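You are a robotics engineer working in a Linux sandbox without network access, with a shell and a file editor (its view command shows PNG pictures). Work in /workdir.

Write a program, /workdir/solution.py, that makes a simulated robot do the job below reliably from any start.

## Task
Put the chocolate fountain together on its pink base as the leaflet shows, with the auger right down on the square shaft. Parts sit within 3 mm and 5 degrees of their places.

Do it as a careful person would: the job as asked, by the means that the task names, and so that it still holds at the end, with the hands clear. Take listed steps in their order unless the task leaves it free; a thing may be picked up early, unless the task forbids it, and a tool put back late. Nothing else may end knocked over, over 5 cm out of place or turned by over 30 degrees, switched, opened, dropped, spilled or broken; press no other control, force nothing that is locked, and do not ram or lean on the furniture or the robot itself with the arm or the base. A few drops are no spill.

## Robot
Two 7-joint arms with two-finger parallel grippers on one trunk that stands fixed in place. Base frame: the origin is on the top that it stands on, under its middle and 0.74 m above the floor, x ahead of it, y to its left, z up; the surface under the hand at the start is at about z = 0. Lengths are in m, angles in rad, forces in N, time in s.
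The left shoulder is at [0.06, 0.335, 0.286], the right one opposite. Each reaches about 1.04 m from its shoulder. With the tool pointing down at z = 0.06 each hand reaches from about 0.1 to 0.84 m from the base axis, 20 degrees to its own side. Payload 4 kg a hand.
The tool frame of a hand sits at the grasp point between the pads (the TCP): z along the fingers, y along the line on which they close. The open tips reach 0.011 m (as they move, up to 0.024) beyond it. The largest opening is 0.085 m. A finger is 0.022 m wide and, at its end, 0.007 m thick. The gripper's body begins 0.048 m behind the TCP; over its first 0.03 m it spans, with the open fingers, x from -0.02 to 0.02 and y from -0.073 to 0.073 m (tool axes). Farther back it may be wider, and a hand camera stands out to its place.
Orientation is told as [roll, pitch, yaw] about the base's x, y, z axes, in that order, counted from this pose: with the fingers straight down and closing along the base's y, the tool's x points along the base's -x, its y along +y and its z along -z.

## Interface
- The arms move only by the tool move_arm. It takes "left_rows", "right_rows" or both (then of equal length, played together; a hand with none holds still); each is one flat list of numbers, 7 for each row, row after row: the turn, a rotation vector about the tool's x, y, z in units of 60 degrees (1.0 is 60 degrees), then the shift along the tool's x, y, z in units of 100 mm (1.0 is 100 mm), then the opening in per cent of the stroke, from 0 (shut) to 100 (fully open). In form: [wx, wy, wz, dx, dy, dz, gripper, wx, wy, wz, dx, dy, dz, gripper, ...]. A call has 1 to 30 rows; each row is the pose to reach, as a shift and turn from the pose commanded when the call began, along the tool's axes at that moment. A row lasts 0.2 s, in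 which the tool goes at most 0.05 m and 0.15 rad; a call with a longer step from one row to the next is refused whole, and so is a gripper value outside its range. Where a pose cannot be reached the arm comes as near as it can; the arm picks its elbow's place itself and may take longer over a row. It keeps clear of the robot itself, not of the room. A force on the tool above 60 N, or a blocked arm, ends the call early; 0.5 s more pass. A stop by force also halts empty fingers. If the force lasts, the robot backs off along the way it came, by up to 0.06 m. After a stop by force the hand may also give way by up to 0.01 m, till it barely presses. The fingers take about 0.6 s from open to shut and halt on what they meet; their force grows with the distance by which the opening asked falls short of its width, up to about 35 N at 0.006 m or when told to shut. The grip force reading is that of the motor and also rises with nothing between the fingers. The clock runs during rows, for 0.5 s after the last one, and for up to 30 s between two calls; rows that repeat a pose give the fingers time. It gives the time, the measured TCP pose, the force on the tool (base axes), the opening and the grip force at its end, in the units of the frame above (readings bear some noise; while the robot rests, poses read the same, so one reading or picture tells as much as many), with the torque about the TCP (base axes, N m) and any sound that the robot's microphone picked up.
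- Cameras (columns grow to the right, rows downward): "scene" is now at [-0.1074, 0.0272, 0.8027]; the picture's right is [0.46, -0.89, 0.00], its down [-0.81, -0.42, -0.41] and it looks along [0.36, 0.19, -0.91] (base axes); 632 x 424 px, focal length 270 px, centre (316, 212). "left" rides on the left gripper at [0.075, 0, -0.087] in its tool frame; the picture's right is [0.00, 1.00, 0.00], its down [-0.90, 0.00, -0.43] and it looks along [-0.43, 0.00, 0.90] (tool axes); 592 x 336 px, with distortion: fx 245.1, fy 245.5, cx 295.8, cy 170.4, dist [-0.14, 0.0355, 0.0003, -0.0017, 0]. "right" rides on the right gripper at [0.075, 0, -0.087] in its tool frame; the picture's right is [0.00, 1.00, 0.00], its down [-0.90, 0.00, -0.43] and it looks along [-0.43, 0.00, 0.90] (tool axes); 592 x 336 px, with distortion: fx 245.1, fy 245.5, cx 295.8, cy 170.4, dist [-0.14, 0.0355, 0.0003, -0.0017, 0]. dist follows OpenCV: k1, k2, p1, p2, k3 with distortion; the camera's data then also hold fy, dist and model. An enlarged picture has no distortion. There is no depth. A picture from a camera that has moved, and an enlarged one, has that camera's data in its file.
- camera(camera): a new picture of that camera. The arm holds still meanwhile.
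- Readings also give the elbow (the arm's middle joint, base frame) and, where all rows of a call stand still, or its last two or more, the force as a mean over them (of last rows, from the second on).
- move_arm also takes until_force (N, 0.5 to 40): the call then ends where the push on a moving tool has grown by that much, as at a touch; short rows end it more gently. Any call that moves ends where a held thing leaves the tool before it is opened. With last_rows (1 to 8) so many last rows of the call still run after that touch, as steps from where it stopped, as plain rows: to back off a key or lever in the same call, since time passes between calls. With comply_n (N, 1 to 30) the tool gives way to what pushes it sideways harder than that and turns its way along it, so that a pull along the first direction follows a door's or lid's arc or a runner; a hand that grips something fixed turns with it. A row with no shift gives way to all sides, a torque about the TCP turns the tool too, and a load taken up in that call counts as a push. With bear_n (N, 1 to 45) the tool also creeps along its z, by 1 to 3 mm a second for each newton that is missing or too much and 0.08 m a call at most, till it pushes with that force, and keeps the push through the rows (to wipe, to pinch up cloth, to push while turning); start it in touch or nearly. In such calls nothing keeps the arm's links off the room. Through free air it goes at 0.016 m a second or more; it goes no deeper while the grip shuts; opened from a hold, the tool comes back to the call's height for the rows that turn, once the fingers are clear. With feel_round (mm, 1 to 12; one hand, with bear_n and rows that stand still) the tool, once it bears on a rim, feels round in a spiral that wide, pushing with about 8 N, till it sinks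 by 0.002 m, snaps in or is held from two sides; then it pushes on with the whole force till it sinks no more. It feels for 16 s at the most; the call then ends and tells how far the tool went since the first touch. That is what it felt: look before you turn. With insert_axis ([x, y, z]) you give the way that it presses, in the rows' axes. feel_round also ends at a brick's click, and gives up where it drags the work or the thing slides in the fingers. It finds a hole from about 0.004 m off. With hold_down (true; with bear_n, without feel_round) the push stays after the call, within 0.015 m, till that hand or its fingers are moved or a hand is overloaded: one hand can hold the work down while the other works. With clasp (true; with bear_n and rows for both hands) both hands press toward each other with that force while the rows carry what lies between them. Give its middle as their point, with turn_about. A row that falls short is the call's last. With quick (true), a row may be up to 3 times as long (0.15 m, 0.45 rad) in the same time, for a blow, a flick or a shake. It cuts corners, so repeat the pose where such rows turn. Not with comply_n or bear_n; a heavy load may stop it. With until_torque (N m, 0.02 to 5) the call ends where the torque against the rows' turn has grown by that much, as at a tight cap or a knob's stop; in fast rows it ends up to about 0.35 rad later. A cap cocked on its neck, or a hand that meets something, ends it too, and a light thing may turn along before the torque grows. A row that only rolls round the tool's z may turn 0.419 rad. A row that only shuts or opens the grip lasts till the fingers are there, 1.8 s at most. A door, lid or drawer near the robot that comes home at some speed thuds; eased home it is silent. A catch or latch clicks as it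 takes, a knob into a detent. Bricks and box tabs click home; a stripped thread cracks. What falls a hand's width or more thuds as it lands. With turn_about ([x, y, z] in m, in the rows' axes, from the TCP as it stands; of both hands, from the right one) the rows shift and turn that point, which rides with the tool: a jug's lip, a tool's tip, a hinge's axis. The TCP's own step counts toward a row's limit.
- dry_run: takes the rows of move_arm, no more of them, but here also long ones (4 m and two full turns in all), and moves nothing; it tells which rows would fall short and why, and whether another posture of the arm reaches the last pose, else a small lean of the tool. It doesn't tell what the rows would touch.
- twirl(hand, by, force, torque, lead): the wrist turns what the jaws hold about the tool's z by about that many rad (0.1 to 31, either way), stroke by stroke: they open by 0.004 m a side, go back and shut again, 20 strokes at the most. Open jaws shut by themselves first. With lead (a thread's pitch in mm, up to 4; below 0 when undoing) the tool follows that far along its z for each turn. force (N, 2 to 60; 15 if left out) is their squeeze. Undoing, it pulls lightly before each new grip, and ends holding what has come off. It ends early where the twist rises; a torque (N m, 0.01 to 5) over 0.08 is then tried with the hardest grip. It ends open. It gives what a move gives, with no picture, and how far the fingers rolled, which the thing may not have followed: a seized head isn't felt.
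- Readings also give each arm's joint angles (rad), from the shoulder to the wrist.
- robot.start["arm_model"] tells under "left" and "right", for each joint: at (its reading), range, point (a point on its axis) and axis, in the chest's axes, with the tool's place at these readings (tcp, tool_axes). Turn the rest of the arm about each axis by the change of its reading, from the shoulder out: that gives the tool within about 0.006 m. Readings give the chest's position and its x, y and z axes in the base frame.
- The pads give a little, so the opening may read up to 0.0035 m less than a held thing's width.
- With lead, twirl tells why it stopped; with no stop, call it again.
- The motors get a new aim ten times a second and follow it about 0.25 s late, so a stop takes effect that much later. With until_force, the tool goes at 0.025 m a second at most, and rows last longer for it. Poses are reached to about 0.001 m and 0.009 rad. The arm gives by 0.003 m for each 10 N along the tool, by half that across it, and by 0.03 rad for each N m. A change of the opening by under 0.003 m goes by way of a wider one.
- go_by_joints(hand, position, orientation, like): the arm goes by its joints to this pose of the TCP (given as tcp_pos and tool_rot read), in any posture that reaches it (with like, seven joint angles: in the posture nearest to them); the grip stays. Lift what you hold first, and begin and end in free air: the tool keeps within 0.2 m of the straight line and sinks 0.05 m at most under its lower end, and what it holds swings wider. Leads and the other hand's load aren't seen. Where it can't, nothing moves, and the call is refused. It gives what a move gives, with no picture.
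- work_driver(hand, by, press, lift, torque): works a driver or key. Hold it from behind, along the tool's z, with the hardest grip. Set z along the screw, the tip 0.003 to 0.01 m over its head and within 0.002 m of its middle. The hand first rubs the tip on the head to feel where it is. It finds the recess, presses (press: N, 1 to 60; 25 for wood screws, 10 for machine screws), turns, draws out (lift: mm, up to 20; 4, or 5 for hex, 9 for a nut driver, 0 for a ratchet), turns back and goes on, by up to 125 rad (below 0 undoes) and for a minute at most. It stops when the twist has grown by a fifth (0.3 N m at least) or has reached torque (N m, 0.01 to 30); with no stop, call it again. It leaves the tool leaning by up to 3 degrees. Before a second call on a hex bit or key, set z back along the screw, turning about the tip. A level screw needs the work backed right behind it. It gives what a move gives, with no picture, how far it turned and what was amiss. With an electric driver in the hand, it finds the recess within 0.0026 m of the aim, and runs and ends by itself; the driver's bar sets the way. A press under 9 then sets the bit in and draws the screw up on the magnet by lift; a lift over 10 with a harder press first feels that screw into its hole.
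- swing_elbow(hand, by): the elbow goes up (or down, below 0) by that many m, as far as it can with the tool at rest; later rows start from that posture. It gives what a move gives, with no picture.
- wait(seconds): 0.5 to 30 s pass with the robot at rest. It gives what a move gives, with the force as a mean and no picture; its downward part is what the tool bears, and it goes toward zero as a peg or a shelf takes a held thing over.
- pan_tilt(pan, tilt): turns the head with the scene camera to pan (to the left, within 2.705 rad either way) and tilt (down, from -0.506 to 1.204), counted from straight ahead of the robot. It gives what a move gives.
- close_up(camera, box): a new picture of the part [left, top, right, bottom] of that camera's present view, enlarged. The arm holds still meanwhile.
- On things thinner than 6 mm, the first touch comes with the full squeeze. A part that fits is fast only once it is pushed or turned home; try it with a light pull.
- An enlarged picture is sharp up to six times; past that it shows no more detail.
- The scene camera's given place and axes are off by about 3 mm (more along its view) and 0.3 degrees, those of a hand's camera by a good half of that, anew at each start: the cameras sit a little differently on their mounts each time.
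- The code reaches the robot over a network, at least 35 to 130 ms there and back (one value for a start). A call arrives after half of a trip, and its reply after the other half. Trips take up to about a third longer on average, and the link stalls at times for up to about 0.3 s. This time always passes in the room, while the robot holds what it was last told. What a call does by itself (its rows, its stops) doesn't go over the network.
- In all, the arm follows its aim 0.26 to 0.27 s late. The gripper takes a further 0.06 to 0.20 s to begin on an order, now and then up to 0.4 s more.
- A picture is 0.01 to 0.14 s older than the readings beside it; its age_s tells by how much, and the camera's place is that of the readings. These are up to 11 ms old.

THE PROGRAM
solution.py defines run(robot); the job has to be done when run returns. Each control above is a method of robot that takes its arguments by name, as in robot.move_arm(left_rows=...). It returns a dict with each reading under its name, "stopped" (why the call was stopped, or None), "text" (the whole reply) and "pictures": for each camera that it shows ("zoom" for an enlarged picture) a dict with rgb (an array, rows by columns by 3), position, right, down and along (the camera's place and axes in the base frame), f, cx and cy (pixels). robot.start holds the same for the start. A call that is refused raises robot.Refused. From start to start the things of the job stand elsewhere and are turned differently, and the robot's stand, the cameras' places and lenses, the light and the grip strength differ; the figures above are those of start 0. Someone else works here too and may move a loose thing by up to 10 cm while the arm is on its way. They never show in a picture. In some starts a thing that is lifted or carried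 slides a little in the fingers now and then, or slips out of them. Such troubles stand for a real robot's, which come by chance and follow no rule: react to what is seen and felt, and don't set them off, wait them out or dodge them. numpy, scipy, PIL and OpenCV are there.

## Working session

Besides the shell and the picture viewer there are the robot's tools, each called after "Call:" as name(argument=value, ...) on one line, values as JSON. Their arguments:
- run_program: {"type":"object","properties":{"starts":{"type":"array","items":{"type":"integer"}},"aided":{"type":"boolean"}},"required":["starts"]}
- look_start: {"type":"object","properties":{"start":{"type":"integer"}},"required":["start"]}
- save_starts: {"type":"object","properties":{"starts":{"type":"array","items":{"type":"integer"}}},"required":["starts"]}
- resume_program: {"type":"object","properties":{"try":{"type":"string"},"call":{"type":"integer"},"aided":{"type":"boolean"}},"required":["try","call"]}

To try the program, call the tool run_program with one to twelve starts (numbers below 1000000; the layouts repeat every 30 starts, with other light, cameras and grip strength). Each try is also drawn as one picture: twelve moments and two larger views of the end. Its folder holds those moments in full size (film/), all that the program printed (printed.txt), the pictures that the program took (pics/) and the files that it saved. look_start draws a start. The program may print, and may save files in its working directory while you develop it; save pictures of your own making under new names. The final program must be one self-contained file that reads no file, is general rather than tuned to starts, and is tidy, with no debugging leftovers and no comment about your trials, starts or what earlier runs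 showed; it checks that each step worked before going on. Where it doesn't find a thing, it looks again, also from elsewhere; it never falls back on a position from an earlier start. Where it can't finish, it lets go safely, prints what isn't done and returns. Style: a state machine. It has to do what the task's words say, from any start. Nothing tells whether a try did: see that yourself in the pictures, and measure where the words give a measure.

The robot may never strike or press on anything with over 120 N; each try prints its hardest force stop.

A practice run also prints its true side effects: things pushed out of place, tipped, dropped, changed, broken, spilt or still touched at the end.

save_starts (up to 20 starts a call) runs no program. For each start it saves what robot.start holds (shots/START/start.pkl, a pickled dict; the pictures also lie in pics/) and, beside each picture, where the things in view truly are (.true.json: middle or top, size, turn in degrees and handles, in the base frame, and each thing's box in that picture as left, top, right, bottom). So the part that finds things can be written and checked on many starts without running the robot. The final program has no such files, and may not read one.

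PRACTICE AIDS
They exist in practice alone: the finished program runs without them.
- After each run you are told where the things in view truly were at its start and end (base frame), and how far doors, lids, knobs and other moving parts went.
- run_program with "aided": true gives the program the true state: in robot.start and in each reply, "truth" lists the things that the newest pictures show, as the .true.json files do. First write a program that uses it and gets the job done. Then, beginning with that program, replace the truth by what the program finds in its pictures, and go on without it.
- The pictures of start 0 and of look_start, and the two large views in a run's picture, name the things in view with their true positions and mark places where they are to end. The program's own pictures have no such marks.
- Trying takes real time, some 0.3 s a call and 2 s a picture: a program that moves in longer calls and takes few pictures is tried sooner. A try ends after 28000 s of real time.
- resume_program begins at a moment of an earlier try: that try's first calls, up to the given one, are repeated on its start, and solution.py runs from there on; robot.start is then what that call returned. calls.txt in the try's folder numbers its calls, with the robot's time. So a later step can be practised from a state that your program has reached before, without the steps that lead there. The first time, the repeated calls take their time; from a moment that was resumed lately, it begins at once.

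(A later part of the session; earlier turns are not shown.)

```bash
cd /workdir; ls; ls dev; wc -l src/*.py dev/full.py
```

```text
__pycache__
dev
pics
runs
shots
solution.py
src
start0
__pycache__
build.sh
cal.pkl
d1.py
d2.py
d3.py
d4.py
d5.py
data.py
e1.py
e2.py
e3.py
e4.py
e5.py
e6.py
e7.py
e8.py
ed.py
full.py
inj.py
ins.py
k1.py
k2.py
k3.py
m1.py
m2.py
m3.py
m4.py
meas.py
mk.sh
mki.sh
o0.txt
o1.txt
off.py
p1.py
p2.py
p3.py
p4.py
p5.py
p6.py
q1.py
q2.py
sheet.py
show.py
snap.py
src_v1
src_v2
src_v3
src_v4
src_v5
st1.py
st2.py
st3.py
t1.py
t10.py
t11.py
t12.py
t13.py
t14.py
t15.py
t16.py
t17.py
t2.py
t20.py
t21.py
t22.py
t23.py
t24.py
t25.py
t3.py
t4.py
t5.py
t6.py
t7.py
t8.py
t9.py
v1.py
vlib.py
wrap.py
xlib.py
   112 src/a_base.py
   263 src/b_parts.py
   245 src/c_vision.py
   192 src/d_arm.py
   106 src/e_rig.py
   300 src/f_plan.py
   183 src/g_find.py
   201 src/h_eyes.py
   532 src/i_job.py
  2134 dev/full.py
  4268 total
```

```bash
cd /workdir; cat src/i_job.py
```

```text
# ---------------------------------------------------------------- the job

PATIENCE = 12        # how often a state may be entered for one part
GIVE = 0.0045        # how far the opening may differ from a held part's width
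ASIDES = np.vstack([np.zeros((2, 3))] + [polar(radius, np.arange(count) * 2 * np.pi / count, 0)
                                         for radius, count in ((0.0015, 6), (0.003, 10))])


class Job:
    """The state machine. A state is a method that does its share of the work and returns the next state."""

    def __init__(self, robot):
        self.rig, self.room = Rig(robot), Room()
        self.planner, self.eyes = Planner(self.rig, self.room), Eyes(self.rig, self.room)
        self.done = self.searches = self.truings = 0
        self.upset = self.holding = False
        self.calibrations = dict.fromkeys(HANDS, 3)
        self.hand = self.grasp = self.plan = self.gauged_by = None

    @property
    def step(self):
        return self.plan.errand.step

    @property
    def part(self):
        return self.step.part

    @property
    def stack(self):
        return PARTS[:self.done + 1]

    @property
    def anchor(self):
        """The part of the stack on which the next one is centred."""
        return {BASE: BASE, BASIN: BASIN, AUGER: BASIN, CROWN: CROWN}.get(self.stack[-1], TOWER)

    def target(self, part):
        """Where a part is to sit: as near to the base's axis as its play allows."""
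        step, middle = STEP_OF[part], self.room.poses[self.anchor][:2, 3]
        way = self.room.poses[BASE][:2, 3] - middle
        return upright(*middle + unit(way) * min(np.linalg.norm(way), step.play * MM), step.seat * MM)

    def sits(self, part, pose):
        seat = self.target(part)
        return apart(seat, pose) < 0.005 and -0.012 < pose[2, 3] - seat[2, 3] < 0.005 and lean_of(pose) < 5 * DEG

    def load(self):
        """The pose of the part in the hand."""
        return self.rig.tool(self.hand) @ np.linalg.inv(self.grasp)

    # ------------------------------------------------------------ moving and looking

    def go(self, hand, joints, *load):
        self.gauged_by = None
        for _ in range(2):
            route = self.planner.route(hand, joints, *load)
            if route is not None and all(self.rig.swing(hand, posture) for posture in route[1:]):
                return True
        return False

    def withdraw(self, hand, goal, pace, **guard):
        """Moves an empty hand straight toward a pose, as far as the arm has room."""
        self.rig.follow(hand, [self.planner.way_out(hand, goal)], pace, **guard)

    def park(self, *hands):
        for hand in hands:
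            if abs(self.rig.joints(hand) - REST).max() > 0.1 and not self.go(hand, REST):
                self.withdraw(hand, shifted(self.rig.tool(hand), 0.1 * UP), 0.005, until_force=5)
                if not self.go(hand, REST):
                    raise GiveUp(f"the {hand} arm finds no way to its rest")

    def look_at(self, hand, part, ranges, earlier=(), slants=(0, 40)):
        """Brings a hand's camera to where it sees a part, turned well away from earlier views."""
        self.park(other(hand))
        pose = self.room.poses[part]
        joints, eyes, costs = self.planner.views(hand, carry(pose, UP * part.height * 0.7)[0], ranges, slants)
        if earlier:
            headings = np.arctan2(eyes[:, 1, 0], eyes[:, 0, 0])
            costs -= 3 * np.min([abs(wrap(headings - np.arctan2(eye[1, 0], eye[0, 0]))) for eye in earlier], 0)
        others = [thing for thing in self.room.poses if apart(self.room.poses[thing], pose) < 0.02]
        best = [index for index in np.argsort(costs)[:40]
                if self.room.hides(carry(pose, part.skin), eyes[index, :3, 3], others).mean() < 0.15]
        return any(self.go(hand, joints[index]) for index in best[:3])

    def look_over(self, centre, nearest, places, earlier=()):
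        """Brings a camera to where it sees most places round a centre, away from earlier eyes. Gives its hand."""
        for hand in HANDS if centre[1] > 0 else HANDS[::-1]:
            self.park(other(hand))
            joints, eyes, costs = self.planner.views(hand, centre, (nearest, nearest + 0.2), (0, 50))
            sights = eyes[:, :3, 3] - centre
            costs += 10 * np.linalg.norm(sights, axis=1)
            if earlier:
                costs -= 4 * np.arccos(np.clip(unit(sights) @ unit(earlier - centre).T, 0.5, 1).max(1))
            best = np.argsort(costs)[:40]
            costs[best] -= [6 * np.mean(~self.room.hides(places, centre + sights[index])) for index in best]
            if any(self.go(hand, joints[index]) for index in np.argsort(costs)[:3]):
                return hand
        return None

    def pursue(self, leads):
        """Follows the best leads with the hands' cameras, and enters the parts that it finds."""
        for lead in sorted(leads, key=lambda lead: -lead.score)[:4 * len(self.room.lost)]:
            if lead.part in self.room.lost and lead.pose is None:
                self.examine(lead)
            elif lead.part in self.room.lost and not self.room.clashes(lead.part, lead.pose):
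                self.confirm(lead.part, lead.pose)

    def examine(self, lead):
        """Looks from three sides for a part that may lie anyhow."""
        part, views, eyes, fits = lead.part, [], [], []
        ring = lead.centre + polar(lead.reach + 0.6 * part.size, np.arange(12) * np.pi / 6,
                                   np.resize((-0.6, 0.6), 12) * part.size)
        while len(views) < 3 and (hand := self.look_over(lead.centre, 0.16 + lead.reach, ring, eyes)):
            views.append((self.eyes.explain(self.rig.zoom(hand, ring), self.stack), self.eyes.blocker()))
            eyes.append(views[-1][0].eye)
        while len(views) > 1 and len(fits) < 3 and not any(fit.worth() > 0.47 for fit in fits):
            fits.append(self.eyes.rummage(lead, views))
        best = max(fits, key=Fit.worth, default=None)
        if best and best.worth() > 0.47:
            self.room.enter(part, settled(part, best.pose))
        elif best and best.worth() > 0.25:
            self.confirm(part, settled(part, best.pose), eyes)

    def confirm(self, part, pose, earlier=()):
        """Enters a part where it seems to be, if it is seen there from yet another side."""
        hand = self.look_over(part.middle(pose), 0.2, carry(pose, part.skin), earlier)
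        fit = hand and self.eyes.refit(hand, part, pose, 0.025)
        if fit and fit.worth() > 0.38:
            self.room.enter(part, settled(part, fit.pose))

    def lose(self, *parts):
        self.room.lost.update(parts)
        self.searches = 0
        return self.find

    def follow_stack(self):
        """Enters how far the head camera has seen the stack go since it last looked."""
        part, seen = self.stack[:2][-1], self.eyes.stack(self.stack)
        if seen is not None and apart(self.room.poses[part], seen) > 0.004:
            self.eyes.move(self.stack, self.room.poses[part], seen)

    def check_auger(self):
        """A bare auger is easily knocked askew. Then it counts as not yet put on."""
        if self.stack[-1] is AUGER:
            self.park(*HANDS)
            if not self.eyes.standing("scene", AUGER, self.room.poses[AUGER], 0.003):
                self.done, self.upset = self.done - 1, True
                self.room.lost.add(AUGER)

    def centre(self, aside):
        """Moves the part level to the stack's axis, or a little aside of it."""
        for _ in range(3):
            way = (self.target(self.part)[:3, 3] + aside - self.load()[:3, 3]) * (1, 1, 0)
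            if abs(way).max() < 0.6 * MM or not self.rig.shift(self.hand, way, 0.004, until_force=4):
                break

    def lower(self, height, aside, force=4):
        """Brings the part's foot straight down to a height, and tells whether it touched something before that."""
        drop = self.load()[2, 3] - height
        stages = int(np.ceil(drop / 0.034))
        for _ in range(stages):
            self.centre(aside)
            if not self.rig.shift(self.hand, -UP * drop / stages, 0.0012, until_force=force):
                return True
        return False

    def spin(self, angle, rows, **guard):
        """Turns the part about its own axis, and tells whether nothing stopped it."""
        turns = upright(0, 0, 0, np.linspace(0, angle, rows + 1)[1:])
        return self.rig.play(self.hand, self.load() @ turns @ self.grasp, **guard)

    def twist(self, angle):
        """Turns the auger under a light push, and tells whether its socket has dropped on the shaft or caught it."""
        start = self.load()
        for _ in range(2):
            down = -self.rig.tool(self.hand)[2, :3]
            if not self.spin(angle / 2, 25, bear_n=7, insert_axis=down.tolist(), until_torque=0.12):
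                self.spin(-np.sign(angle) * 7 * DEG, 1)
                return True
            if self.load()[2, 3] < start[2, 3] - 0.006:
                return True
        return False

    def shut(self):
        """Shuts the fingers, which centre the part between them, and tells by their opening whether they hold it."""
        seen = np.linalg.inv(self.rig.tool(self.hand)) @ self.room.poses[self.part]
        self.grasp = np.linalg.inv(shifted(seen, (0, -carry(seen, UP * self.step.fingertip * MM)[0, 1], 0)))
        self.rig.grip(self.hand, 0)
        self.holding = abs(self.rig.opening(self.hand) - self.step.width * MM) < GIVE
        return self.holding

    def check_hold(self):
        if self.rig.opening(self.hand) < self.step.width * MM - GIVE:
            raise Dropped

    def measure_hold(self, right):
        """Measures how the part sits in the fingers and, if asked, sets it upright. Tells whether it was made out."""
        self.check_hold()
        self.room.poses[self.part] = self.load()
        fit = self.eyes.held(self.hand, self.part, self.grasp)
        if fit.sound():
            self.grasp = np.linalg.inv(fit.pose) @ self.rig.tool(self.hand)
        if right and lean_of(self.load()) > 0.8 * DEG:
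            self.rig.follow(self.hand, [stood_up(self.load()) @ self.grasp], 0.01)
        return fit.match > 0.28 or self.part is AUGER

    def touch_down(self):
        """Lowers the part till it bears on something."""
        height = carry(self.load(), self.part.skin)[:, 2].min()
        if self.rig.shift(self.hand, -UP * max(height - 0.015, 0), 0.005, until_force=4):
            self.rig.shift(self.hand, -UP * (min(height, 0.015) + 0.01), 0.0012, until_force=2.5)

    def let_go(self, opening):
        self.rig.grip(self.hand, opening)
        self.holding = False
        self.withdraw(self.hand, backed(self.rig.tool(self.hand), HOVER), 0.012)

    # ------------------------------------------------------------ states: finding

    def survey(self):
        """Parks the arms out of the head camera's way, and finds the table and the leaflet."""
        self.room.ends, self.room.far = (-0.4, 0.4), 0.7
        for hand in HANDS:
            tool = self.rig.tool(hand)
            self.rig.follow(hand, [shifted(tool, UP * max(0.36 - tool[2, 3], 0))], 0.04)
            span = self.rig.arms[hand].balls(self.rig.joints(hand), STROKE)[0][:, 1]
            self.room.ends = min(self.room.ends[0], span.min() - 0.06), max(self.room.ends[1], span.max() + 0.06)
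        self.park(*HANDS)
        for pan, tilt in ((0, 1.1), (0.3, 1.0), (-0.3, 1.0), (0, 0.9)):
            picture = self.rig.turn_head(pan, tilt)
            table = find_table(picture)
            if table:
                self.room.ends, self.room.far = table
                self.room.leaflet = find_leaflet(picture, self.room)
            if self.room.leaflet is not None:
                return self.find
        raise GiveUp("the table and the leaflet were not found")

    def find(self):
        """Looks for the missing parts with the head camera."""
        self.park(*HANDS)
        self.searches += 1
        if self.searches > 3:
            raise GiveUp("not found: " + ", ".join(part.name for part in self.room.missing()))
        for part in self.room.lost:
            self.room.poses.pop(part, None)
        leads = self.eyes.scan("scene", self.eyes.tiles(), self.upset)
        if self.upset and BASE in self.room.poses:
            foot, heights = self.room.poses[BASE][:3, 3], (0.056, 0.22 if TOWER in self.stack else 0.1)
            leads += [Lead(0.39, part, foot + UP * np.mean(heights), 0.1, heights) for part in self.room.missing()]
            if self.stack[-1] is BASIN and AUGER in self.room.lost:
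                seat = self.target(AUGER)
                leads.append(Lead(0.5, AUGER, AUGER.middle(seat), 0.02, (seat[2, 3],) * 2, askew=True))
        self.pursue(leads)
        return self.search if self.room.lost else self.prepare

    def search(self):
        """Looks for the missing parts with the hands' cameras, where the head camera does not see."""
        self.park(*HANDS)
        places = self.eyes.free_places((-1, -1), (1, 1), 0.02)
        unseen = places[~self.eyes.sees(self.rig.view("scene"), places)] if self.searches < 3 else places
        for _ in range(14):
            if not self.room.lost or len(unseen) < 3:
                break
            centre = unseen[(np.linalg.norm(unseen[:, None] - unseen, axis=-1) < 0.12).sum(1).argmax()]
            near = np.linalg.norm(unseen - centre, axis=1) < 0.2
            if hand := self.look_over(centre, 0.36, unseen[near]):
                near &= self.eyes.sees(self.rig.view(hand), unseen)
                tile = self.eyes.free_places(centre[:2] - 0.2, centre[:2] + 0.2, 0.003)
                self.pursue([lead for lead in self.eyes.scan(hand, [tile], self.upset) if lead.score > 0.42])
            unseen = unseen[~near & (np.linalg.norm(unseen - centre, axis=1) > 0.03)]
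        self.upset |= bool(self.room.lost)
        return self.find if self.room.lost else self.prepare

    def calibrate(self):
        """Looks at the base from all round, to learn how a hand's camera sits."""
        hand, fits = max(HANDS, key=self.calibrations.get), []
        self.calibrations[hand] -= 1
        for ranges in ((0.22, 0.28), (0.14, 0.18)) * 2:
            if self.look_at(hand, BASE, ranges, [fit.picture.pose for fit in fits]):
                fits.append(self.eyes.standing(hand, BASE, self.room.poses[BASE], 0.012))
                if not fits[-1]:
                    return self.lose(BASE)
        if len(fits) > 2:
            pose, misfit = self.eyes.calibrate(hand, fits)
            if misfit < 0.5 * MM:
                if not self.rig.mounts["scene"].any():
                    self.eyes.shift_scene((pose - self.room.poses[BASE])[:3, 3])
                self.room.poses[BASE] = pose
                self.calibrations[hand], self.gauged_by = 0, hand
        return self.prepare

    # ------------------------------------------------------------ states: fetching

    def errands(self):
        """What may be done next, in order of choice. What has fallen on the stack or over is first stood aside."""
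        poses = self.room.poses
        strays = [step for step in STEPS[self.done:] if step.part.lowest(poses[step.part]) > 0.05]
        step = max(strays, key=lambda stray: stray.part.middle(poses[stray.part])[2], default=STEPS[self.done])
        errand = Errand(step, poses[step.part], self.target(step.part), self.stack, False)
        if lean_of(errand.start) > 40 * DEG:
            ways = [replace(step, fingertip=height, width=width) for height, width in step.waists]
        else:
            ways = [replace(step, tilts=(0, 0, step.tilts[2]))]
        asides = [[replace(errand, aside=True, step=replace(way, slack=slack)) for way in ways] for slack in (24, 9)]
        return asides if strays or lean_of(errand.start) > 5 * DEG else [[errand]] + asides

    def prepare(self):
        """Chooses errand, hand and grasp."""
        if any(self.calibrations.values()):
            return self.calibrate
        poses = self.room.poses
        for part in PARTS[self.done + 1:]:
            if not self.sits(part, poses[part]):
                break
            poses[part] = upright(*poses[part][:2, 3], STEP_OF[part].seat * MM, yaw_of(poses[part]))
            self.done += 1
        else:
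            return self.finish
        if gone := self.eyes.gone(PARTS[self.done + 1:] if self.done else PARTS):
            return self.lose(*gone)
        for errands in self.errands():
            plans = []
            for count in (600, 2000):
                if all(plan.cost > 6.5 for plan in plans):
                    plans += [self.planner.fetch(hand, errand, count) for hand in HANDS for errand in errands]
            plan = min(plans, key=lambda plan: plan.cost + 0.5 * (plan.hand != self.gauged_by))
            if np.isfinite(plan.cost):
                self.plan, self.hand = plan, plan.hand
                return self.approach if plan.errand.aside else self.gauge
        self.upset = True
        return self.lose(*(part for part in PARTS[self.done + 1:] if apart(poses[part], errands[0].start) < 0.12))

    def gauge(self):
        """Measures the stack with the hand that is to put the next part on."""
        if self.gauged_by != self.hand:
            self.look_at(self.hand, self.anchor, (0.14, 0.22))
        fit = self.eyes.standing(self.hand, self.anchor, self.room.poses[self.anchor], 0.005)
        if not fit:
            self.park(self.hand)
            self.follow_stack()
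            return self.prepare
        if self.anchor is not BASE or apart(fit.pose, self.room.poses[BASE]) > MM:
            self.room.poses[self.anchor] = fit.pose
        return self.approach

    def approach(self):
        """Brings the open fingers round the part, looking at it on the way."""
        part, hand, self.grasp = self.part, self.hand, self.plan.grasp
        self.park(other(hand))
        self.rig.grip(hand, self.step.spread)
        if not self.go(hand, self.plan.joints):
            return self.prepare
        for distance in (0.035, 0.0):
            before = self.room.poses[part]
            fit = self.eyes.refit(hand, part, before, 0.012 if distance else 0.003)
            if not fit:
                self.rig.follow(hand, [backed(before @ self.grasp, HOVER)])
                return self.lose(part)
            spin = yaw_of(np.linalg.inv(fit.pose) @ before)
            self.grasp = upright(0, 0, 0, spin - wrap(spin, part.period) if part is BASIN else spin) @ self.grasp
            self.room.poses[part] = fit.pose
            tool = fit.pose @ self.grasp
            if distance:
                self.rig.follow(hand, [backed(tool, HOVER - 0.01)])
            self.rig.follow(hand, [backed(tool, distance)], 0.005, until_force=4)
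            if offset(self.rig.tool(hand), backed(tool, distance))[0] > 0.004:
                self.rig.follow(hand, [backed(tool, HOVER)])
                return self.prepare
        return self.take

    def take(self):
        """Sees whether the stack has been moved, and shuts the fingers on the part."""
        if not self.plan.errand.aside:
            self.follow_stack()
        if not self.shut():
            self.let_go(self.step.spread)
            return self.lose(self.part)
        self.truings = 2 if self.part in (TOWER, STABILISER) else 0
        return self.remove if self.plan.errand.aside else self.bring

    # ------------------------------------------------------------ states: putting on

    def bring(self):
        """Carries the part to above the stack."""
        self.plan.errand.seat = self.target(self.part)
        flight = self.planner.delivery(self.hand, self.plan.errand, self.grasp)
        if flight is None or not self.rig.follow(self.hand, flight @ self.grasp, 0.02):
            self.plan.lift = 0.05 * UP
            return self.remove
        return self.align

    def align(self):
        """Sets the part upright over the stack, wherever that and the part in the fingers have got to."""
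        if not self.measure_hold(True) or (self.part is BASIN and self.eyes.stray_pink() > 0.025 ** 2):
            self.plan.lift = 0.045 * UP
            return self.remove
        if self.part is not BASIN:
            self.follow_stack()
        return self.insert

    def insert(self):
        """Lowers the part by touch. Where it catches, it is lifted a little and tried a little aside."""
        seat, home = self.step.seat * MM, yaw_of(self.load())
        self.lower(self.step.entry * MM + 0.007, np.zeros(3))
        for aside in ASIDES:
            touched, caught = self.lower(seat - 0.008, aside), False
            if self.part is AUGER and self.load()[2, 3] > seat + self.step.run * MM:
                caught = self.twist(TWIST if abs(wrap(yaw_of(self.load()) - home)) < TWIST / 2 else -TWIST)
                touched = self.lower(seat - 0.008, aside, 6)
            self.check_hold()
            if not touched:
                break
            if self.load()[2, 3] < seat + (SAG + MM if caught else self.step.run * MM):
                return self.ease if self.part is AUGER else self.release
            self.rig.shift(self.hand, 0.004 * UP, 0.004)
        self.plan.lift = UP * (self.step.entry * MM + OVER - self.load()[2, 3])
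        return self.remove

    def ease(self):
        """Turns the auger to both ends of its play on the square shaft, and leaves it halfway between them."""
        ends = []
        for way in (-1, 1):
            if self.spin(way * 36 * DEG, 28, until_torque=0.12):
                return self.insert
            ends.append(yaw_of(self.load()))
        self.spin(wrap(ends[0] - ends[1]) / 2, 6)
        return self.release

    def release(self):
        self.let_go(self.rig.opening(self.hand) + 0.016)
        return self.verify

    def verify(self):
        """Checks that the part is in its seat, by one clear view or by two doubtful ones from different sides."""
        self.room.poses[self.part] = seat = self.target(self.part) @ upright(0, 0, 0, yaw_of(self.load()))
        self.gauged_by, self.plan.joints, sureness, earlier = self.hand, self.rig.joints(self.hand), 0.0, []
        for _ in range(4):
            if earlier:
                self.look_at(self.hand, self.part, (0.17, 0.26), earlier, (25, 55))
            earlier.append(self.rig.view(self.hand).pose)
            fit = self.eyes.standing(self.hand, self.part, seat, 0.003)
            sureness += fit.match if fit and self.sits(self.part, fit.pose) and abs(fit.rise) < 0.006 else 0
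            if sureness > 0.5:
                self.room.poses[self.part] = upright(*fit.pose[:2, 3], seat[2, 3], yaw_of(seat))
                return self.true_up if self.truings and apart(fit.pose, seat) > MM else self.prepare
        return self.review

    def true_up(self):
        """Takes a part again that has much play and sits off the middle, to set it nearer to the base's axis."""
        self.truings -= 1
        tool = self.room.poses[self.part] @ self.grasp
        if not self.go(self.hand, self.plan.joints):
            return self.prepare
        if not self.rig.follow(self.hand, [backed(tool, HOVER - 0.02), tool], 0.005, until_force=4) or not self.shut():
            self.truings = 0
            return self.release
        self.rig.shift(self.hand, 0.003 * UP, 0.003)
        return self.insert

    # ------------------------------------------------------------ states: putting right

    def remove(self):
        """Lifts the part out and carries it to above a free place on the table."""
        if self.rig.shift(self.hand, self.plan.lift, 0.005, until_force=12):
            self.measure_hold(False)
            errand = replace(self.plan.errand, start=self.load())
            landings = self.planner.landing(self.hand, errand, self.grasp)
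            if any(self.go(self.hand, joints, (self.part,), self.grasp) for joints in landings):
                return self.set_down
        self.touch_down()
        return self.recover

    def set_down(self):
        """Stands the part on the table, or lets it tip on to its foot or its side."""
        self.measure_hold(lean_of(self.load()) < 5 * DEG or not self.step.steady)
        self.touch_down()
        self.room.poses[self.part] = pose = self.load()
        self.let_go(self.step.spread)
        fit = lean_of(pose) < 5 * DEG and self.eyes.standing(self.hand, self.part, upright(*pose[:2, 3]), 0.008)
        if not fit:
            return self.review
        self.room.poses[self.part] = fit.pose
        self.check_auger()
        return self.lose() if self.room.lost else self.prepare

    def recover(self):
        """The part is out of the fingers. If it was on its way down, it may have dropped into its seat."""
        threaded = apart(self.load(), self.target(self.part)) < 0.005 and not self.plan.errand.aside
        self.let_go(self.step.spread)
        return self.verify if threaded and self.part is not AUGER else self.review

    def review(self):
        """The part has fallen, and may have knocked others: draws back and sees what is still in place."""
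        self.upset = True
        self.room.lost.add(self.part)
        self.room.poses.pop(self.part, None)
        tool = self.rig.tool(self.hand)
        self.withdraw(self.hand, shifted(tool, UP * max(0.25 - tool[2, 3], 0)), 0.005, until_force=5)
        self.park(*HANDS)
        self.follow_stack()
        self.check_auger()
        known = [part for part in PARTS[self.done + 1:] if part not in self.room.lost]
        return self.lose(*self.eyes.gone(known))

    def finish(self):
        self.park(*HANDS)
        print("The fountain is together.")

    def abandon(self, reason):
        """Says what is not done, lets go of what it holds, and draws the arms back."""
        print(f"Stopped: {reason}. Not put on: {', '.join(part.name for part in PARTS[self.done + 1:]) or 'nothing'}.")
        with suppress(GiveUp, Dropped, self.rig.robot.Refused):
            if self.holding:
                self.touch_down()
                self.let_go(self.step.spread)
            self.park(*HANDS)


def run(robot):
    job, visits = Job(robot), Counter()
    state = job.survey
    while state:
        visits[state, job.done] += 1
        try:
            if visits[state, job.done] > PATIENCE:
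                raise GiveUp(f"no progress at '{state.__name__}'")
            state = state()
        except Dropped:
            state = job.recover
        except (GiveUp, robot.Refused) as reason:
            state = job.abandon(reason)
```

```bash
cd /workdir; cat src/g_find.py src/h_eyes.py
```

```text
# ---------------------------------------------------------------- finding things

RANDOM = np.random.default_rng(1)
TABLE_DEPTH = 0.8
PINK = -0.34         # hues under this are the base's


def grid(low, high, step):
    """Points on the table top between two corners."""
    x, y = np.meshgrid(*(np.arange(start, end + 1e-9, step) for start, end in zip(low, high)))
    return np.stack([x.ravel(), y.ravel(), np.zeros(x.size)], -1)


def find_table(picture):
    """The table's two ends and its far edge."""
    places = grid((0.0, -1.0), (0.9, 1.0), 0.01)
    green = places[(picture.table_at(places) > 0.5) & picture.shows(places)]
    if len(green) < 1500:
        return None
    ys, along = np.unique(green[:, 1].round(2), return_counts=True)
    xs, across = np.unique(green[:, 0].round(2), return_counts=True)
    return (ys[along > 12].min(), ys[along > 12].max()), xs[across > 20].max()


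def find_leaflet(picture, room):
    """The pose of the leaflet's stand, from the outline of its board and of its floor plate."""
    front, top, back = room.LEAFLET[:3] * (0, 1, 1)
    side, share = np.array([0.21, 0, 0]), np.linspace(0.06, 0.94, 7)[:, None]
    points, ways, outward = [], [], []
    for end in (top, back):
        rise = unit(end - front)
        for start, stop, out in ((front - side, front + side, -rise), (end - side, end + side, rise),
                                 (front - side, end - side, -unit(side)), (front + side, end + side, unit(side))):
            points += list(start + share * (stop - start))
            ways += [unit(stop - start)] * len(share)
            outward += [out] * len(share)
    points, ways, outward = map(np.array, (points, ways, outward))

    def ranked(poses, width):
        outside, inside = (picture.table_at(carry(poses, points + way * outward)) for way in (width, -width))
        edges = Edges(picture, 1, 0.5 + width / 0.008).agreement(*picture.trace(poses, points, ways))
        scores = (outside - inside + edges).mean(-1)
        return poses[np.argsort(-scores)], scores.max()

    places = grid((0.05, room.ends[0] + 0.1), (room.far, room.ends[1] - 0.1), 0.015)
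    places = places[picture.table_at(places) < 0.5]
    poses = upright(places[:, :1], places[:, 1:2], 0, np.arange(0, 360, 5) * DEG).reshape(-1, 4, 4)
    poses = poses[picture.table_at(carry(poses, grid((-0.18, -0.07), (0.18, 0.07), 0.07))).mean(-1) < 0.15]
    if not len(poses):
        return None
    ticks = np.linspace(-1, 1, 7)
    nudges = upright(*(v.ravel() for v in np.meshgrid(ticks * 0.01, ticks * 0.01, 0, ticks * 3 * DEG)))
    poses, score = ranked((ranked(poses, 0.016)[0][:12, None] @ nudges).reshape(-1, 4, 4), 0.006)
    return poses[0] if score > 0.4 else None


@lru_cache(None)
def template(part, slant, spin, distance):
    """A part's edges for an eye on the x side, and points just inside and just outside its outline."""
    eye = polar(distance * np.sin(slant), spin, distance * np.cos(slant) + part.height / 2)
    points, ways, ribbed = part.edges(eye, 2.5 * MM)
    points, ways = points @ about_z(spin), ways @ about_z(spin)
    outward = polar(1, np.linspace(0, 2 * np.pi, 16, endpoint=False), 0) @ turn((0, slant, 0)).T
    rim = points[(outward @ points.T).argmax(1)]
    rim, outward = np.vstack([rim, (rim + np.roll(rim, 1, 0)) / 2]), np.vstack([outward, outward])
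    kinds = [np.flatnonzero(~ribbed)] + [np.flatnonzero(ribbed)] * (part in SLIM)
    kept = np.concatenate([kind[np.linspace(0, len(kind) - 1, min(len(kind), 90 // len(kinds))).astype(int)]
                           for kind in kinds])
    core = polar(0.004, np.arange(12) * 2.4, np.linspace(0.1, 0.8, 12) * part.height)
    return points[kept], ways[kept], core if part in SLIM else rim - 0.005 * outward, rim + 0.005 * outward


def spot(picture, part, poses, grain=1.5 * MM):
    """How well the part would explain the picture in each of some poses."""
    middles, scores = part.middle(poses), np.zeros(len(poses))
    if not len(poses):
        return scores
    edges = Edges(picture, picture.grain(middles.mean(0)) / grain, 0.8)
    brightness = picture.tones.mean(-1)
    sights = ((picture.eye - middles)[:, None] @ poses[:, :3, :3])[:, 0]
    distance = 2 ** np.round(np.log2(np.linalg.norm(sights, axis=1).mean()))
    spins = np.arctan2(sights[:, 1], sights[:, 0])
    aspects = 6 * np.rint(np.arccos(unit(sights)[:, 2]) / 0.08)
    aspects += np.rint(6 * spins / part.period) % 6 if part in SLIM else 0
    for aspect in np.unique(aspects):
        points, ways, inner, outer = template(part, aspect // 6 * 0.08, aspect % 6 * part.period / 6, distance)
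        alike = np.flatnonzero(aspects == aspect)
        for chosen in np.array_split(alike, len(alike) // 500 + 1):
            facing = poses[chosen] @ upright(0, 0, 0, spins[chosen])
            within, without = (np.moveaxis(picture.project(carry(facing, v)), -1, 0) for v in (inner, outer))
            agreement = edges.agreement(*picture.trace(facing, points, ways)).mean(1)
            if part is STABILISER:
                agreement += np.clip(lookup(brightness, *without).mean(1) - lookup(brightness, *within).mean(1), 0, 0.6)
            if part is BASE:
                agreement *= np.clip(1 + 5 * (PINK - lookup(picture.hue, *within).mean(1)), 0, 1)
            filled, alone = 1 - lookup(picture.green, *within).mean(1), lookup(picture.green, *without).mean(1)
            scores[chosen] = (agreement + 0.3 * filled) * (0.4 + 0.6 * alone)
    return scores


def peaks(part, poses, scores, count, spacing):
    """The best poses that differ from each other by some spacing, and their scores."""
    best = np.argsort(-scores)[:5000]
    marks, found = np.hstack([part.middle(poses[best]), poses[best, :3, 2] * part.size]), []
    while len(found) < count and len(best):
        found.append(best[0])
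        far = np.linalg.norm(marks - marks[0], axis=1) > spacing
        best, marks = best[far], marks[far]
    return poses[found], scores[found]


def leaning(leans):
    """Axes that lean by these angles, turned at random about the vertical and about themselves."""
    yaws, spins = RANDOM.uniform(0, 2 * np.pi, (2, len(leans)))
    return about_z(yaws) @ turn(np.outer(leans, (0, 1, 0))) @ about_z(spins)


def on_table(picture, part, places, leans):
    """Poses of a part at rest on the table that would cover those places where the picture shows something unknown."""
    middles = places + UP * min(part.radius, part.height / 2)
    middles = middles[picture.shows(middles, 8)]
    core = middles[:, None] + polar(part.radius * np.linspace(0.2, 0.7, 5), np.arange(5) * 2.4, 0)
    middles = middles[lookup(picture.unknown, *np.moveaxis(picture.project(core), -1, 0)).mean(1) > 0.15]
    if not len(middles):
        return np.zeros((0, 4, 4))
    counts = [min(len(middles) * (1 + int(500 * part.height * np.sin(lean * DEG) ** 2)), 60000) for lean in leans]
    axes = leaning(np.repeat(leans, counts) * DEG)
    middles = np.resize(RANDOM.permutation(middles), (len(axes), 3))
    sights = picture.eye - middles
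    return part.placed(middles + sights * ((part.stature(axes) - middles[:, 2]) / sights[:, 2])[:, None], axes)


@dataclass
class Lead:
    """A hint that a part is within reach of a centre, its lowest point between two heights, or stands in a pose."""
    score: float
    part: Part
    centre: np.ndarray
    reach: float = 0.04
    heights: tuple = (0, 0.005)
    pose: np.ndarray = None
    askew: bool = False

    def strewn(self, count=60000):
        """Random poses that agree with the hint. A part that is askew leans a little, with its foot in place."""
        if self.askew:
            return frame(np.append(self.centre[:2], self.heights[1]), leaning(12 * DEG * RANDOM.random(count // 10)))
        axes = leaning(np.where(RANDOM.random(count) < 0.3, RANDOM.choice(RESTS[self.part], count) * DEG,
                                np.arccos(RANDOM.uniform(-1, 1, count))))
        around = polar(self.reach * RANDOM.random(count) ** 0.7, RANDOM.uniform(0, 2 * np.pi, count),
                       RANDOM.uniform(*self.heights, count) + self.part.stature(axes))
        return self.part.placed(self.centre * (1, 1, 0) + around, axes)


def settled(part, pose):
    """The pose at rest on the table if the given one is nearly that, else the given one."""
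    changes = np.array(RESTS[part]) * DEG - lean_of(pose)
    change = changes[abs(changes).argmin()]
    if abs(change) > 6 * DEG or part.lowest(pose) > 0.006:
        return pose
    axes = turn(unit(np.cross(UP, pose[:3, 2])) * change) @ pose[:3, :3]
    return part.placed(np.append(part.middle(pose)[:2], part.stature(axes)), axes)


def scatter(part, poses, count, spread, loose):
    """Each pose and so many others near it: in any way if the part is loose, else only along the table."""
    poses = np.repeat(poses, count, 0)
    shares = RANDOM.random((len(poses), 1)) ** 0.7 * (np.arange(len(poses)) % count > 0)[:, None]
    shifts, swings, spins = shares * RANDOM.normal(0, spread, (3, len(poses), 3))
    axes = turn(swings / part.size * (loose, loose, 1)) @ poses[:, :3, :3] @ about_z(spins[:, 0] * part.period / 0.012)
    return part.placed(part.middle(poses) + shifts * (1, 1, loose), axes)


def home_in(pictures, part, poses, loose):
    """The few poses, near the given ones, that explain some pictures best, and their scores."""
    for grain, kept in ((3, 80), (2.5, 50), (2, 25), (1.2, 10), (1, 6)):
        scores = np.mean([spot(picture, part, poses, grain * MM) for picture in pictures], 0)
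        poses, scores = peaks(part, poses, scores, kept, 0.012)
        if grain > 1 and len(poses):
            poses = scatter(part, poses, 130, 1.3 * grain * MM, loose)
    return poses, scores


class Eyes:
    """Finds the parts, measures them, and learns how the cameras sit on their mounts."""

    def __init__(self, rig, room):
        self.rig, self.room = rig, room

    def robot_balls(self):
        balls = [arm.balls(self.rig.joints(hand), self.rig.opening(hand)) for hand, arm in self.rig.arms.items()]
        balls += [(foot + np.outer((0.03, 0.1, 0.17, 0.24), UP), np.full(4, 0.058))
                  for foot in [arm.foot for arm in self.rig.arms.values()] + [0 * UP]]
        return map(np.concatenate, zip(*balls))

    def blocker(self, but=()):
        """A test of what the robot and the known things hide from an eye."""
        centres, radii = self.robot_balls()
        return lambda points, eye: self.room.hides(points, eye, but) | behind_balls(points, eye, centres, 0.85 * radii)

    def in_sight(self, camera, part, pose):
        """The share of a part that nothing hides from a camera."""
        view, points = self.rig.view(camera), carry(pose, part.skin)
        return (view.shows(points) & ~self.blocker((part,))(points, view.eye)).mean()

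    def sees(self, view, places):
        """At which places on the table a part would be in full view."""
        points = (places[:, None] + polar(0.025, np.arange(4) * np.pi / 2, 0.015)).reshape(-1, 3)
        return (view.shows(points) & ~self.blocker()(points, view.eye)).reshape(-1, 4).all(1)

    def explain(self, picture, stack=()):
        """Rules out what is known in a picture. On the stack only its own edges are ruled out."""
        room, grain = self.room, max(picture.eye[2], 0.15) / picture.focal[0]
        skins = {part: carry(pose, part.skin) for part, pose in room.poses.items()}
        skins = {part: skin for part, skin in skins.items() if picture.shows(skin, -100).any()}
        heap = picture.cover(*(skins[part] for part in stack if part in skins))
        known = picture.cover(*(skin for part, skin in skins.items() if part not in stack))
        table = grid((room.far - TABLE_DEPTH + 0.01, room.ends[0] + 0.01), (room.far - 0.01, room.ends[1] - 0.01), 0.01)
        board = carry(room.leaflet, room.LEAFLET)
        known |= picture.cover(board) if picture.faces(board).all() else 0
        for centre, radius in zip(*self.robot_balls()):
            if picture.faces(centre) and picture.shows(centre, -300):
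                pixel = picture.project(centre).astype(int).tolist()
                cv2.circle(known, pixel, int(0.9 * radius / picture.grain(centre)), 1, -1)
        lines = np.zeros_like(known)
        for part in stack:
            points = carry(room.poses[part], part.edges(local(room.poses[part], picture.eye)[0], grain)[0])
            points = points[picture.shows(points) & ~room.hides(points, picture.eye, (part,))]
            lines[tuple(np.rint(picture.project(points)).astype(int).T[::-1])] = 1
        known, heap, lines = (cv2.dilate(mask, np.ones((int(width / grain) | 1,) * 2))
                              for mask, width in ((known, 0.006), (heap, 0.006), (lines, 0.003)))
        picture.novel = np.float32(1 - (known | lines))
        picture.unknown = (1 - picture.green) * (1 - (known | heap)) * picture.cover(table[picture.shows(table, -50)])
        picture.green[(known | heap) > 0] = 0.5
        return picture

    def zoom(self, camera, part, pose, reach):
        """An enlarged picture of all that lies within reach of a part's pose."""
        points = carry(pose, part.skin)[:, None] + reach * np.vstack([np.eye(3), -np.eye(3)])
        return self.rig.zoom(camera, points.reshape(-1, 3))

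    def fitter(self, camera, part, pose, reach):
        return Fitter(self.zoom(camera, part, pose, reach), part, pose, self.blocker((part,)))

    def standing(self, camera, part, pose, reach):
        fit = self.fitter(camera, part, pose, reach).standing(pose, reach)
        return fit if fit.sound() else None

    def refit(self, camera, part, pose, reach):
        """Fits a loose part afresh, whether it stands on the table or lies anyhow."""
        if lean_of(pose) < DEG and pose[2, 3] < 0.01:
            return self.standing(camera, part, pose, reach)
        fit = tumbled([self.fitter(camera, part, pose, 0.01)], pose, 0.002, 0.02)
        return fit if fit.worth() > 0.3 else None

    def free_places(self, low, high, step):
        """Points between two corners that are on the table and clear of the known things."""
        far, ends = self.room.far, self.room.ends
        places = grid(np.maximum(low, (far - TABLE_DEPTH, ends[0])), np.minimum(high, (far, ends[1])), step)
        return places[self.room.distance(places + 0.01 * UP) > 0.005]

    def tiles(self):
        cuts = np.linspace(*self.room.ends, 4)
        return [self.free_places((near, low), (far, high), 0.003)
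                for near, far in ((-1, 0.27), (0.27, 1)) for low, high in zip(cuts, cuts[1:])]

    def scan(self, camera, tiles, fallen):
        """Enters the missing parts that it clearly sees standing on some tiles, and gives leads to the others."""
        room, guesses, views, leads = self.room, [], [], []
        for places in filter(len, tiles):
            picture = self.rig.zoom(camera, np.vstack([places, places + AUGER.height * UP]))
            views.append((picture, places))
            for part in room.missing():
                poses = on_table(picture, part, places, (0,))
                poses = poses[~self.blocker()(part.middle(poses), picture.eye)]
                poses, scores = peaks(part, poses, spot(picture, part, poses), 3, 0.025)
                guesses += [(score, part, pose) for pose, score in zip(poses, scores)]
        for score, part, pose in sorted(guesses, key=lambda guess: -guess[0]):
            doubts = [lead for lead in leads if lead.part is part or apart(lead.pose, pose) < 0.02]
            if score > 0.3 and part in room.lost and len(doubts) < 2 and not room.clashes(part, pose):
                fit = self.standing(camera, part, pose, 0.015 if part is STABILISER else 0.006)
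                if fit and fit.match > 0.6:
                    room.enter(part, fit.pose)
                elif fit:
                    leads.append(Lead(1 + fit.match, part, part.middle(fit.pose), pose=fit.pose))
        for picture, places in views if fallen else ():
            self.explain(picture)
            for part in room.missing():
                poses, scores = home_in([picture], part, on_table(picture, part, places, RESTS[part]), False)
                if len(poses) and scores[0] > 0.33:
                    leads.append(Lead(scores[0], part, part.middle(poses[0])))
        return leads

    def rummage(self, lead, views):
        """The best fit of a part where a lead points, in views from several sides."""
        part, pool = lead.part, []
        for picture, _ in views:
            poses = lead.strewn()
            poses = peaks(part, poses, spot(picture, part, poses, 3.5 * MM), 100, 0.015)[0]
            poses = scatter(part, poses, 60, 0.004, True)
            depths = RANDOM.normal(0, 0.003 + 0.1 * np.ptp(lead.heights), (len(poses), 1))
            pool.append(shifted(poses, unit(picture.eye - part.middle(poses)) * depths))
        poses = home_in([picture for picture, _ in views], part, np.concatenate(pool), True)[0]
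        fitters = [Fitter(picture, part, poses[0], hidden) for picture, hidden in views]
        fits = [tumbled(fitters, pose, 0.02, 0.3) for pose in poses]
        return max(fits, key=lambda fit: fit.worth() * (part.lowest(fit.pose) > -0.012))

    def gone(self, parts):
        """Those of some parts that the head camera no longer sees standing in their places."""
        poses = self.room.poses
        parts = [part for part in parts
                 if lean_of(poses[part]) < DEG and self.in_sight("scene", part, poses[part]) > 0.7]
        if not parts:
            return []
        picture = self.rig.zoom("scene", np.vstack([carry(poses[part], 1.3 * part.skin) for part in parts]))
        nearby = grid((-0.008, -0.008), (0.008, 0.008), 0.002)
        doubted = [part for part in parts if spot(picture, part, shifted(poses[part], nearby)).max() < 0.4]
        return [part for part in doubted
                if self.fitter("scene", part, poses[part], 0.01).standing(poses[part], 0.01).match < 0.25]

    def move(self, stack, start, end):
        """Enters that the stack has gone over the table as one of its parts did."""
        spin = about_z(wrap(yaw_of(end) - yaw_of(start), np.pi / 2))
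        change = frame((end[:3, 3] - spin @ start[:3, 3]) * (1, 1, 0), spin)
        self.room.poses.update({part: change @ self.room.poses[part] for part in stack})

    def stack(self, stack):
        """Where the head camera sees the stack's widest part, at its place or within a hand's length of it."""
        part, poses = stack[:2][-1], self.room.poses
        start = poses[part]
        fit = self.standing("scene", part, start, 0.008)
        if fit and fit.match > 0.5:
            return fit.pose
        tries = shifted(start, grid((-0.13, -0.13), (0.13, 0.13), 0.003))
        for pose, score in zip(*peaks(part, tries, spot(self.zoom("scene", part, start, 0.13), part, tries), 3, 0.025)):
            self.move(stack, start, pose)
            fit = score > 0.3 and self.standing("scene", part, poses[part], 0.006)
            self.move(stack, poses[part], start)
            if fit and fit.match > 0.5 and fit.cover > 0.45:
                return fit.pose
        return None

    def stray_pink(self):
        """The area round the base's place that has its colour, and that nothing known accounts for."""
        pose = self.room.poses[BASE]
        picture = self.explain(self.zoom("scene", BASE, pose, 0.13))
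        return (picture.novel * (picture.hue < PINK)).sum() * picture.grain(pose[:3, 3]) ** 2

    def held(self, hand, part, grasp):
        """The part's fit in the fingers, in which it may have slid down a little."""
        pose = self.rig.tool(hand) @ np.linalg.inv(grasp)
        fitter = self.fitter(hand, part, pose, SAG)
        slides = np.arange({AUGER: 1, TOWER: 5}.get(part, 3)) * 0.005
        fits = [fitter.standing(shifted(pose, -slide * UP), 0.002) for slide in slides]
        best = np.argmax([fit.match for fit in fits] - 10 * slides)
        slid = (fits[best].rise - MM) * pose[:3, 2] - slides[best] * UP
        if fits[best].match > min(0.55, fits[0].match + 0.12) and np.linalg.norm(slid) > 0.0025:
            return fitter.standing(shifted(pose, slid), 0.002)
        return fits[0]

    def shift_scene(self, by):
        """Corrects the head camera's place, and with it the places of the things that it has found."""
        self.rig.mounts["scene"][:3] += by @ self.rig.view("scene").given[:3, :3]
        self.room.poses.update({part: shifted(pose, by) for part, pose in self.room.poses.items()})

    def calibrate(self, camera, fits):
        """Finds the mount that makes all fits of one standing part agree. Gives its pose and the worst misfit."""
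        start = frame(fits[0].pose[:3, 3] * (1, 1, 0), fits[0].pose[:3, :3])

        def misses(guess):
            for fit in fits:
                fit.picture.set_mount(guess[:6])
                pose = frame(start[:3, 3] + np.append(guess[6:], 0), fit.pose[:3, :3])
                yield fit.misses(pose) * fit.picture.grain(pose[:3, 3])

        def residuals(guess):
            return np.concatenate([miss / (0.07 * MM * np.sqrt(len(miss))) for miss in misses(guess)]
                                  + [guess[:6] / np.repeat((0.002, 0.003), 3)])

        best = least_squares(residuals, np.zeros(8), x_scale=MM, max_nfev=8).x
        self.rig.mounts[camera] = best[:6]
        return shifted(start, np.append(best[6:], 0)), max(np.sqrt((miss ** 2).mean()) for miss in misses(best))
```

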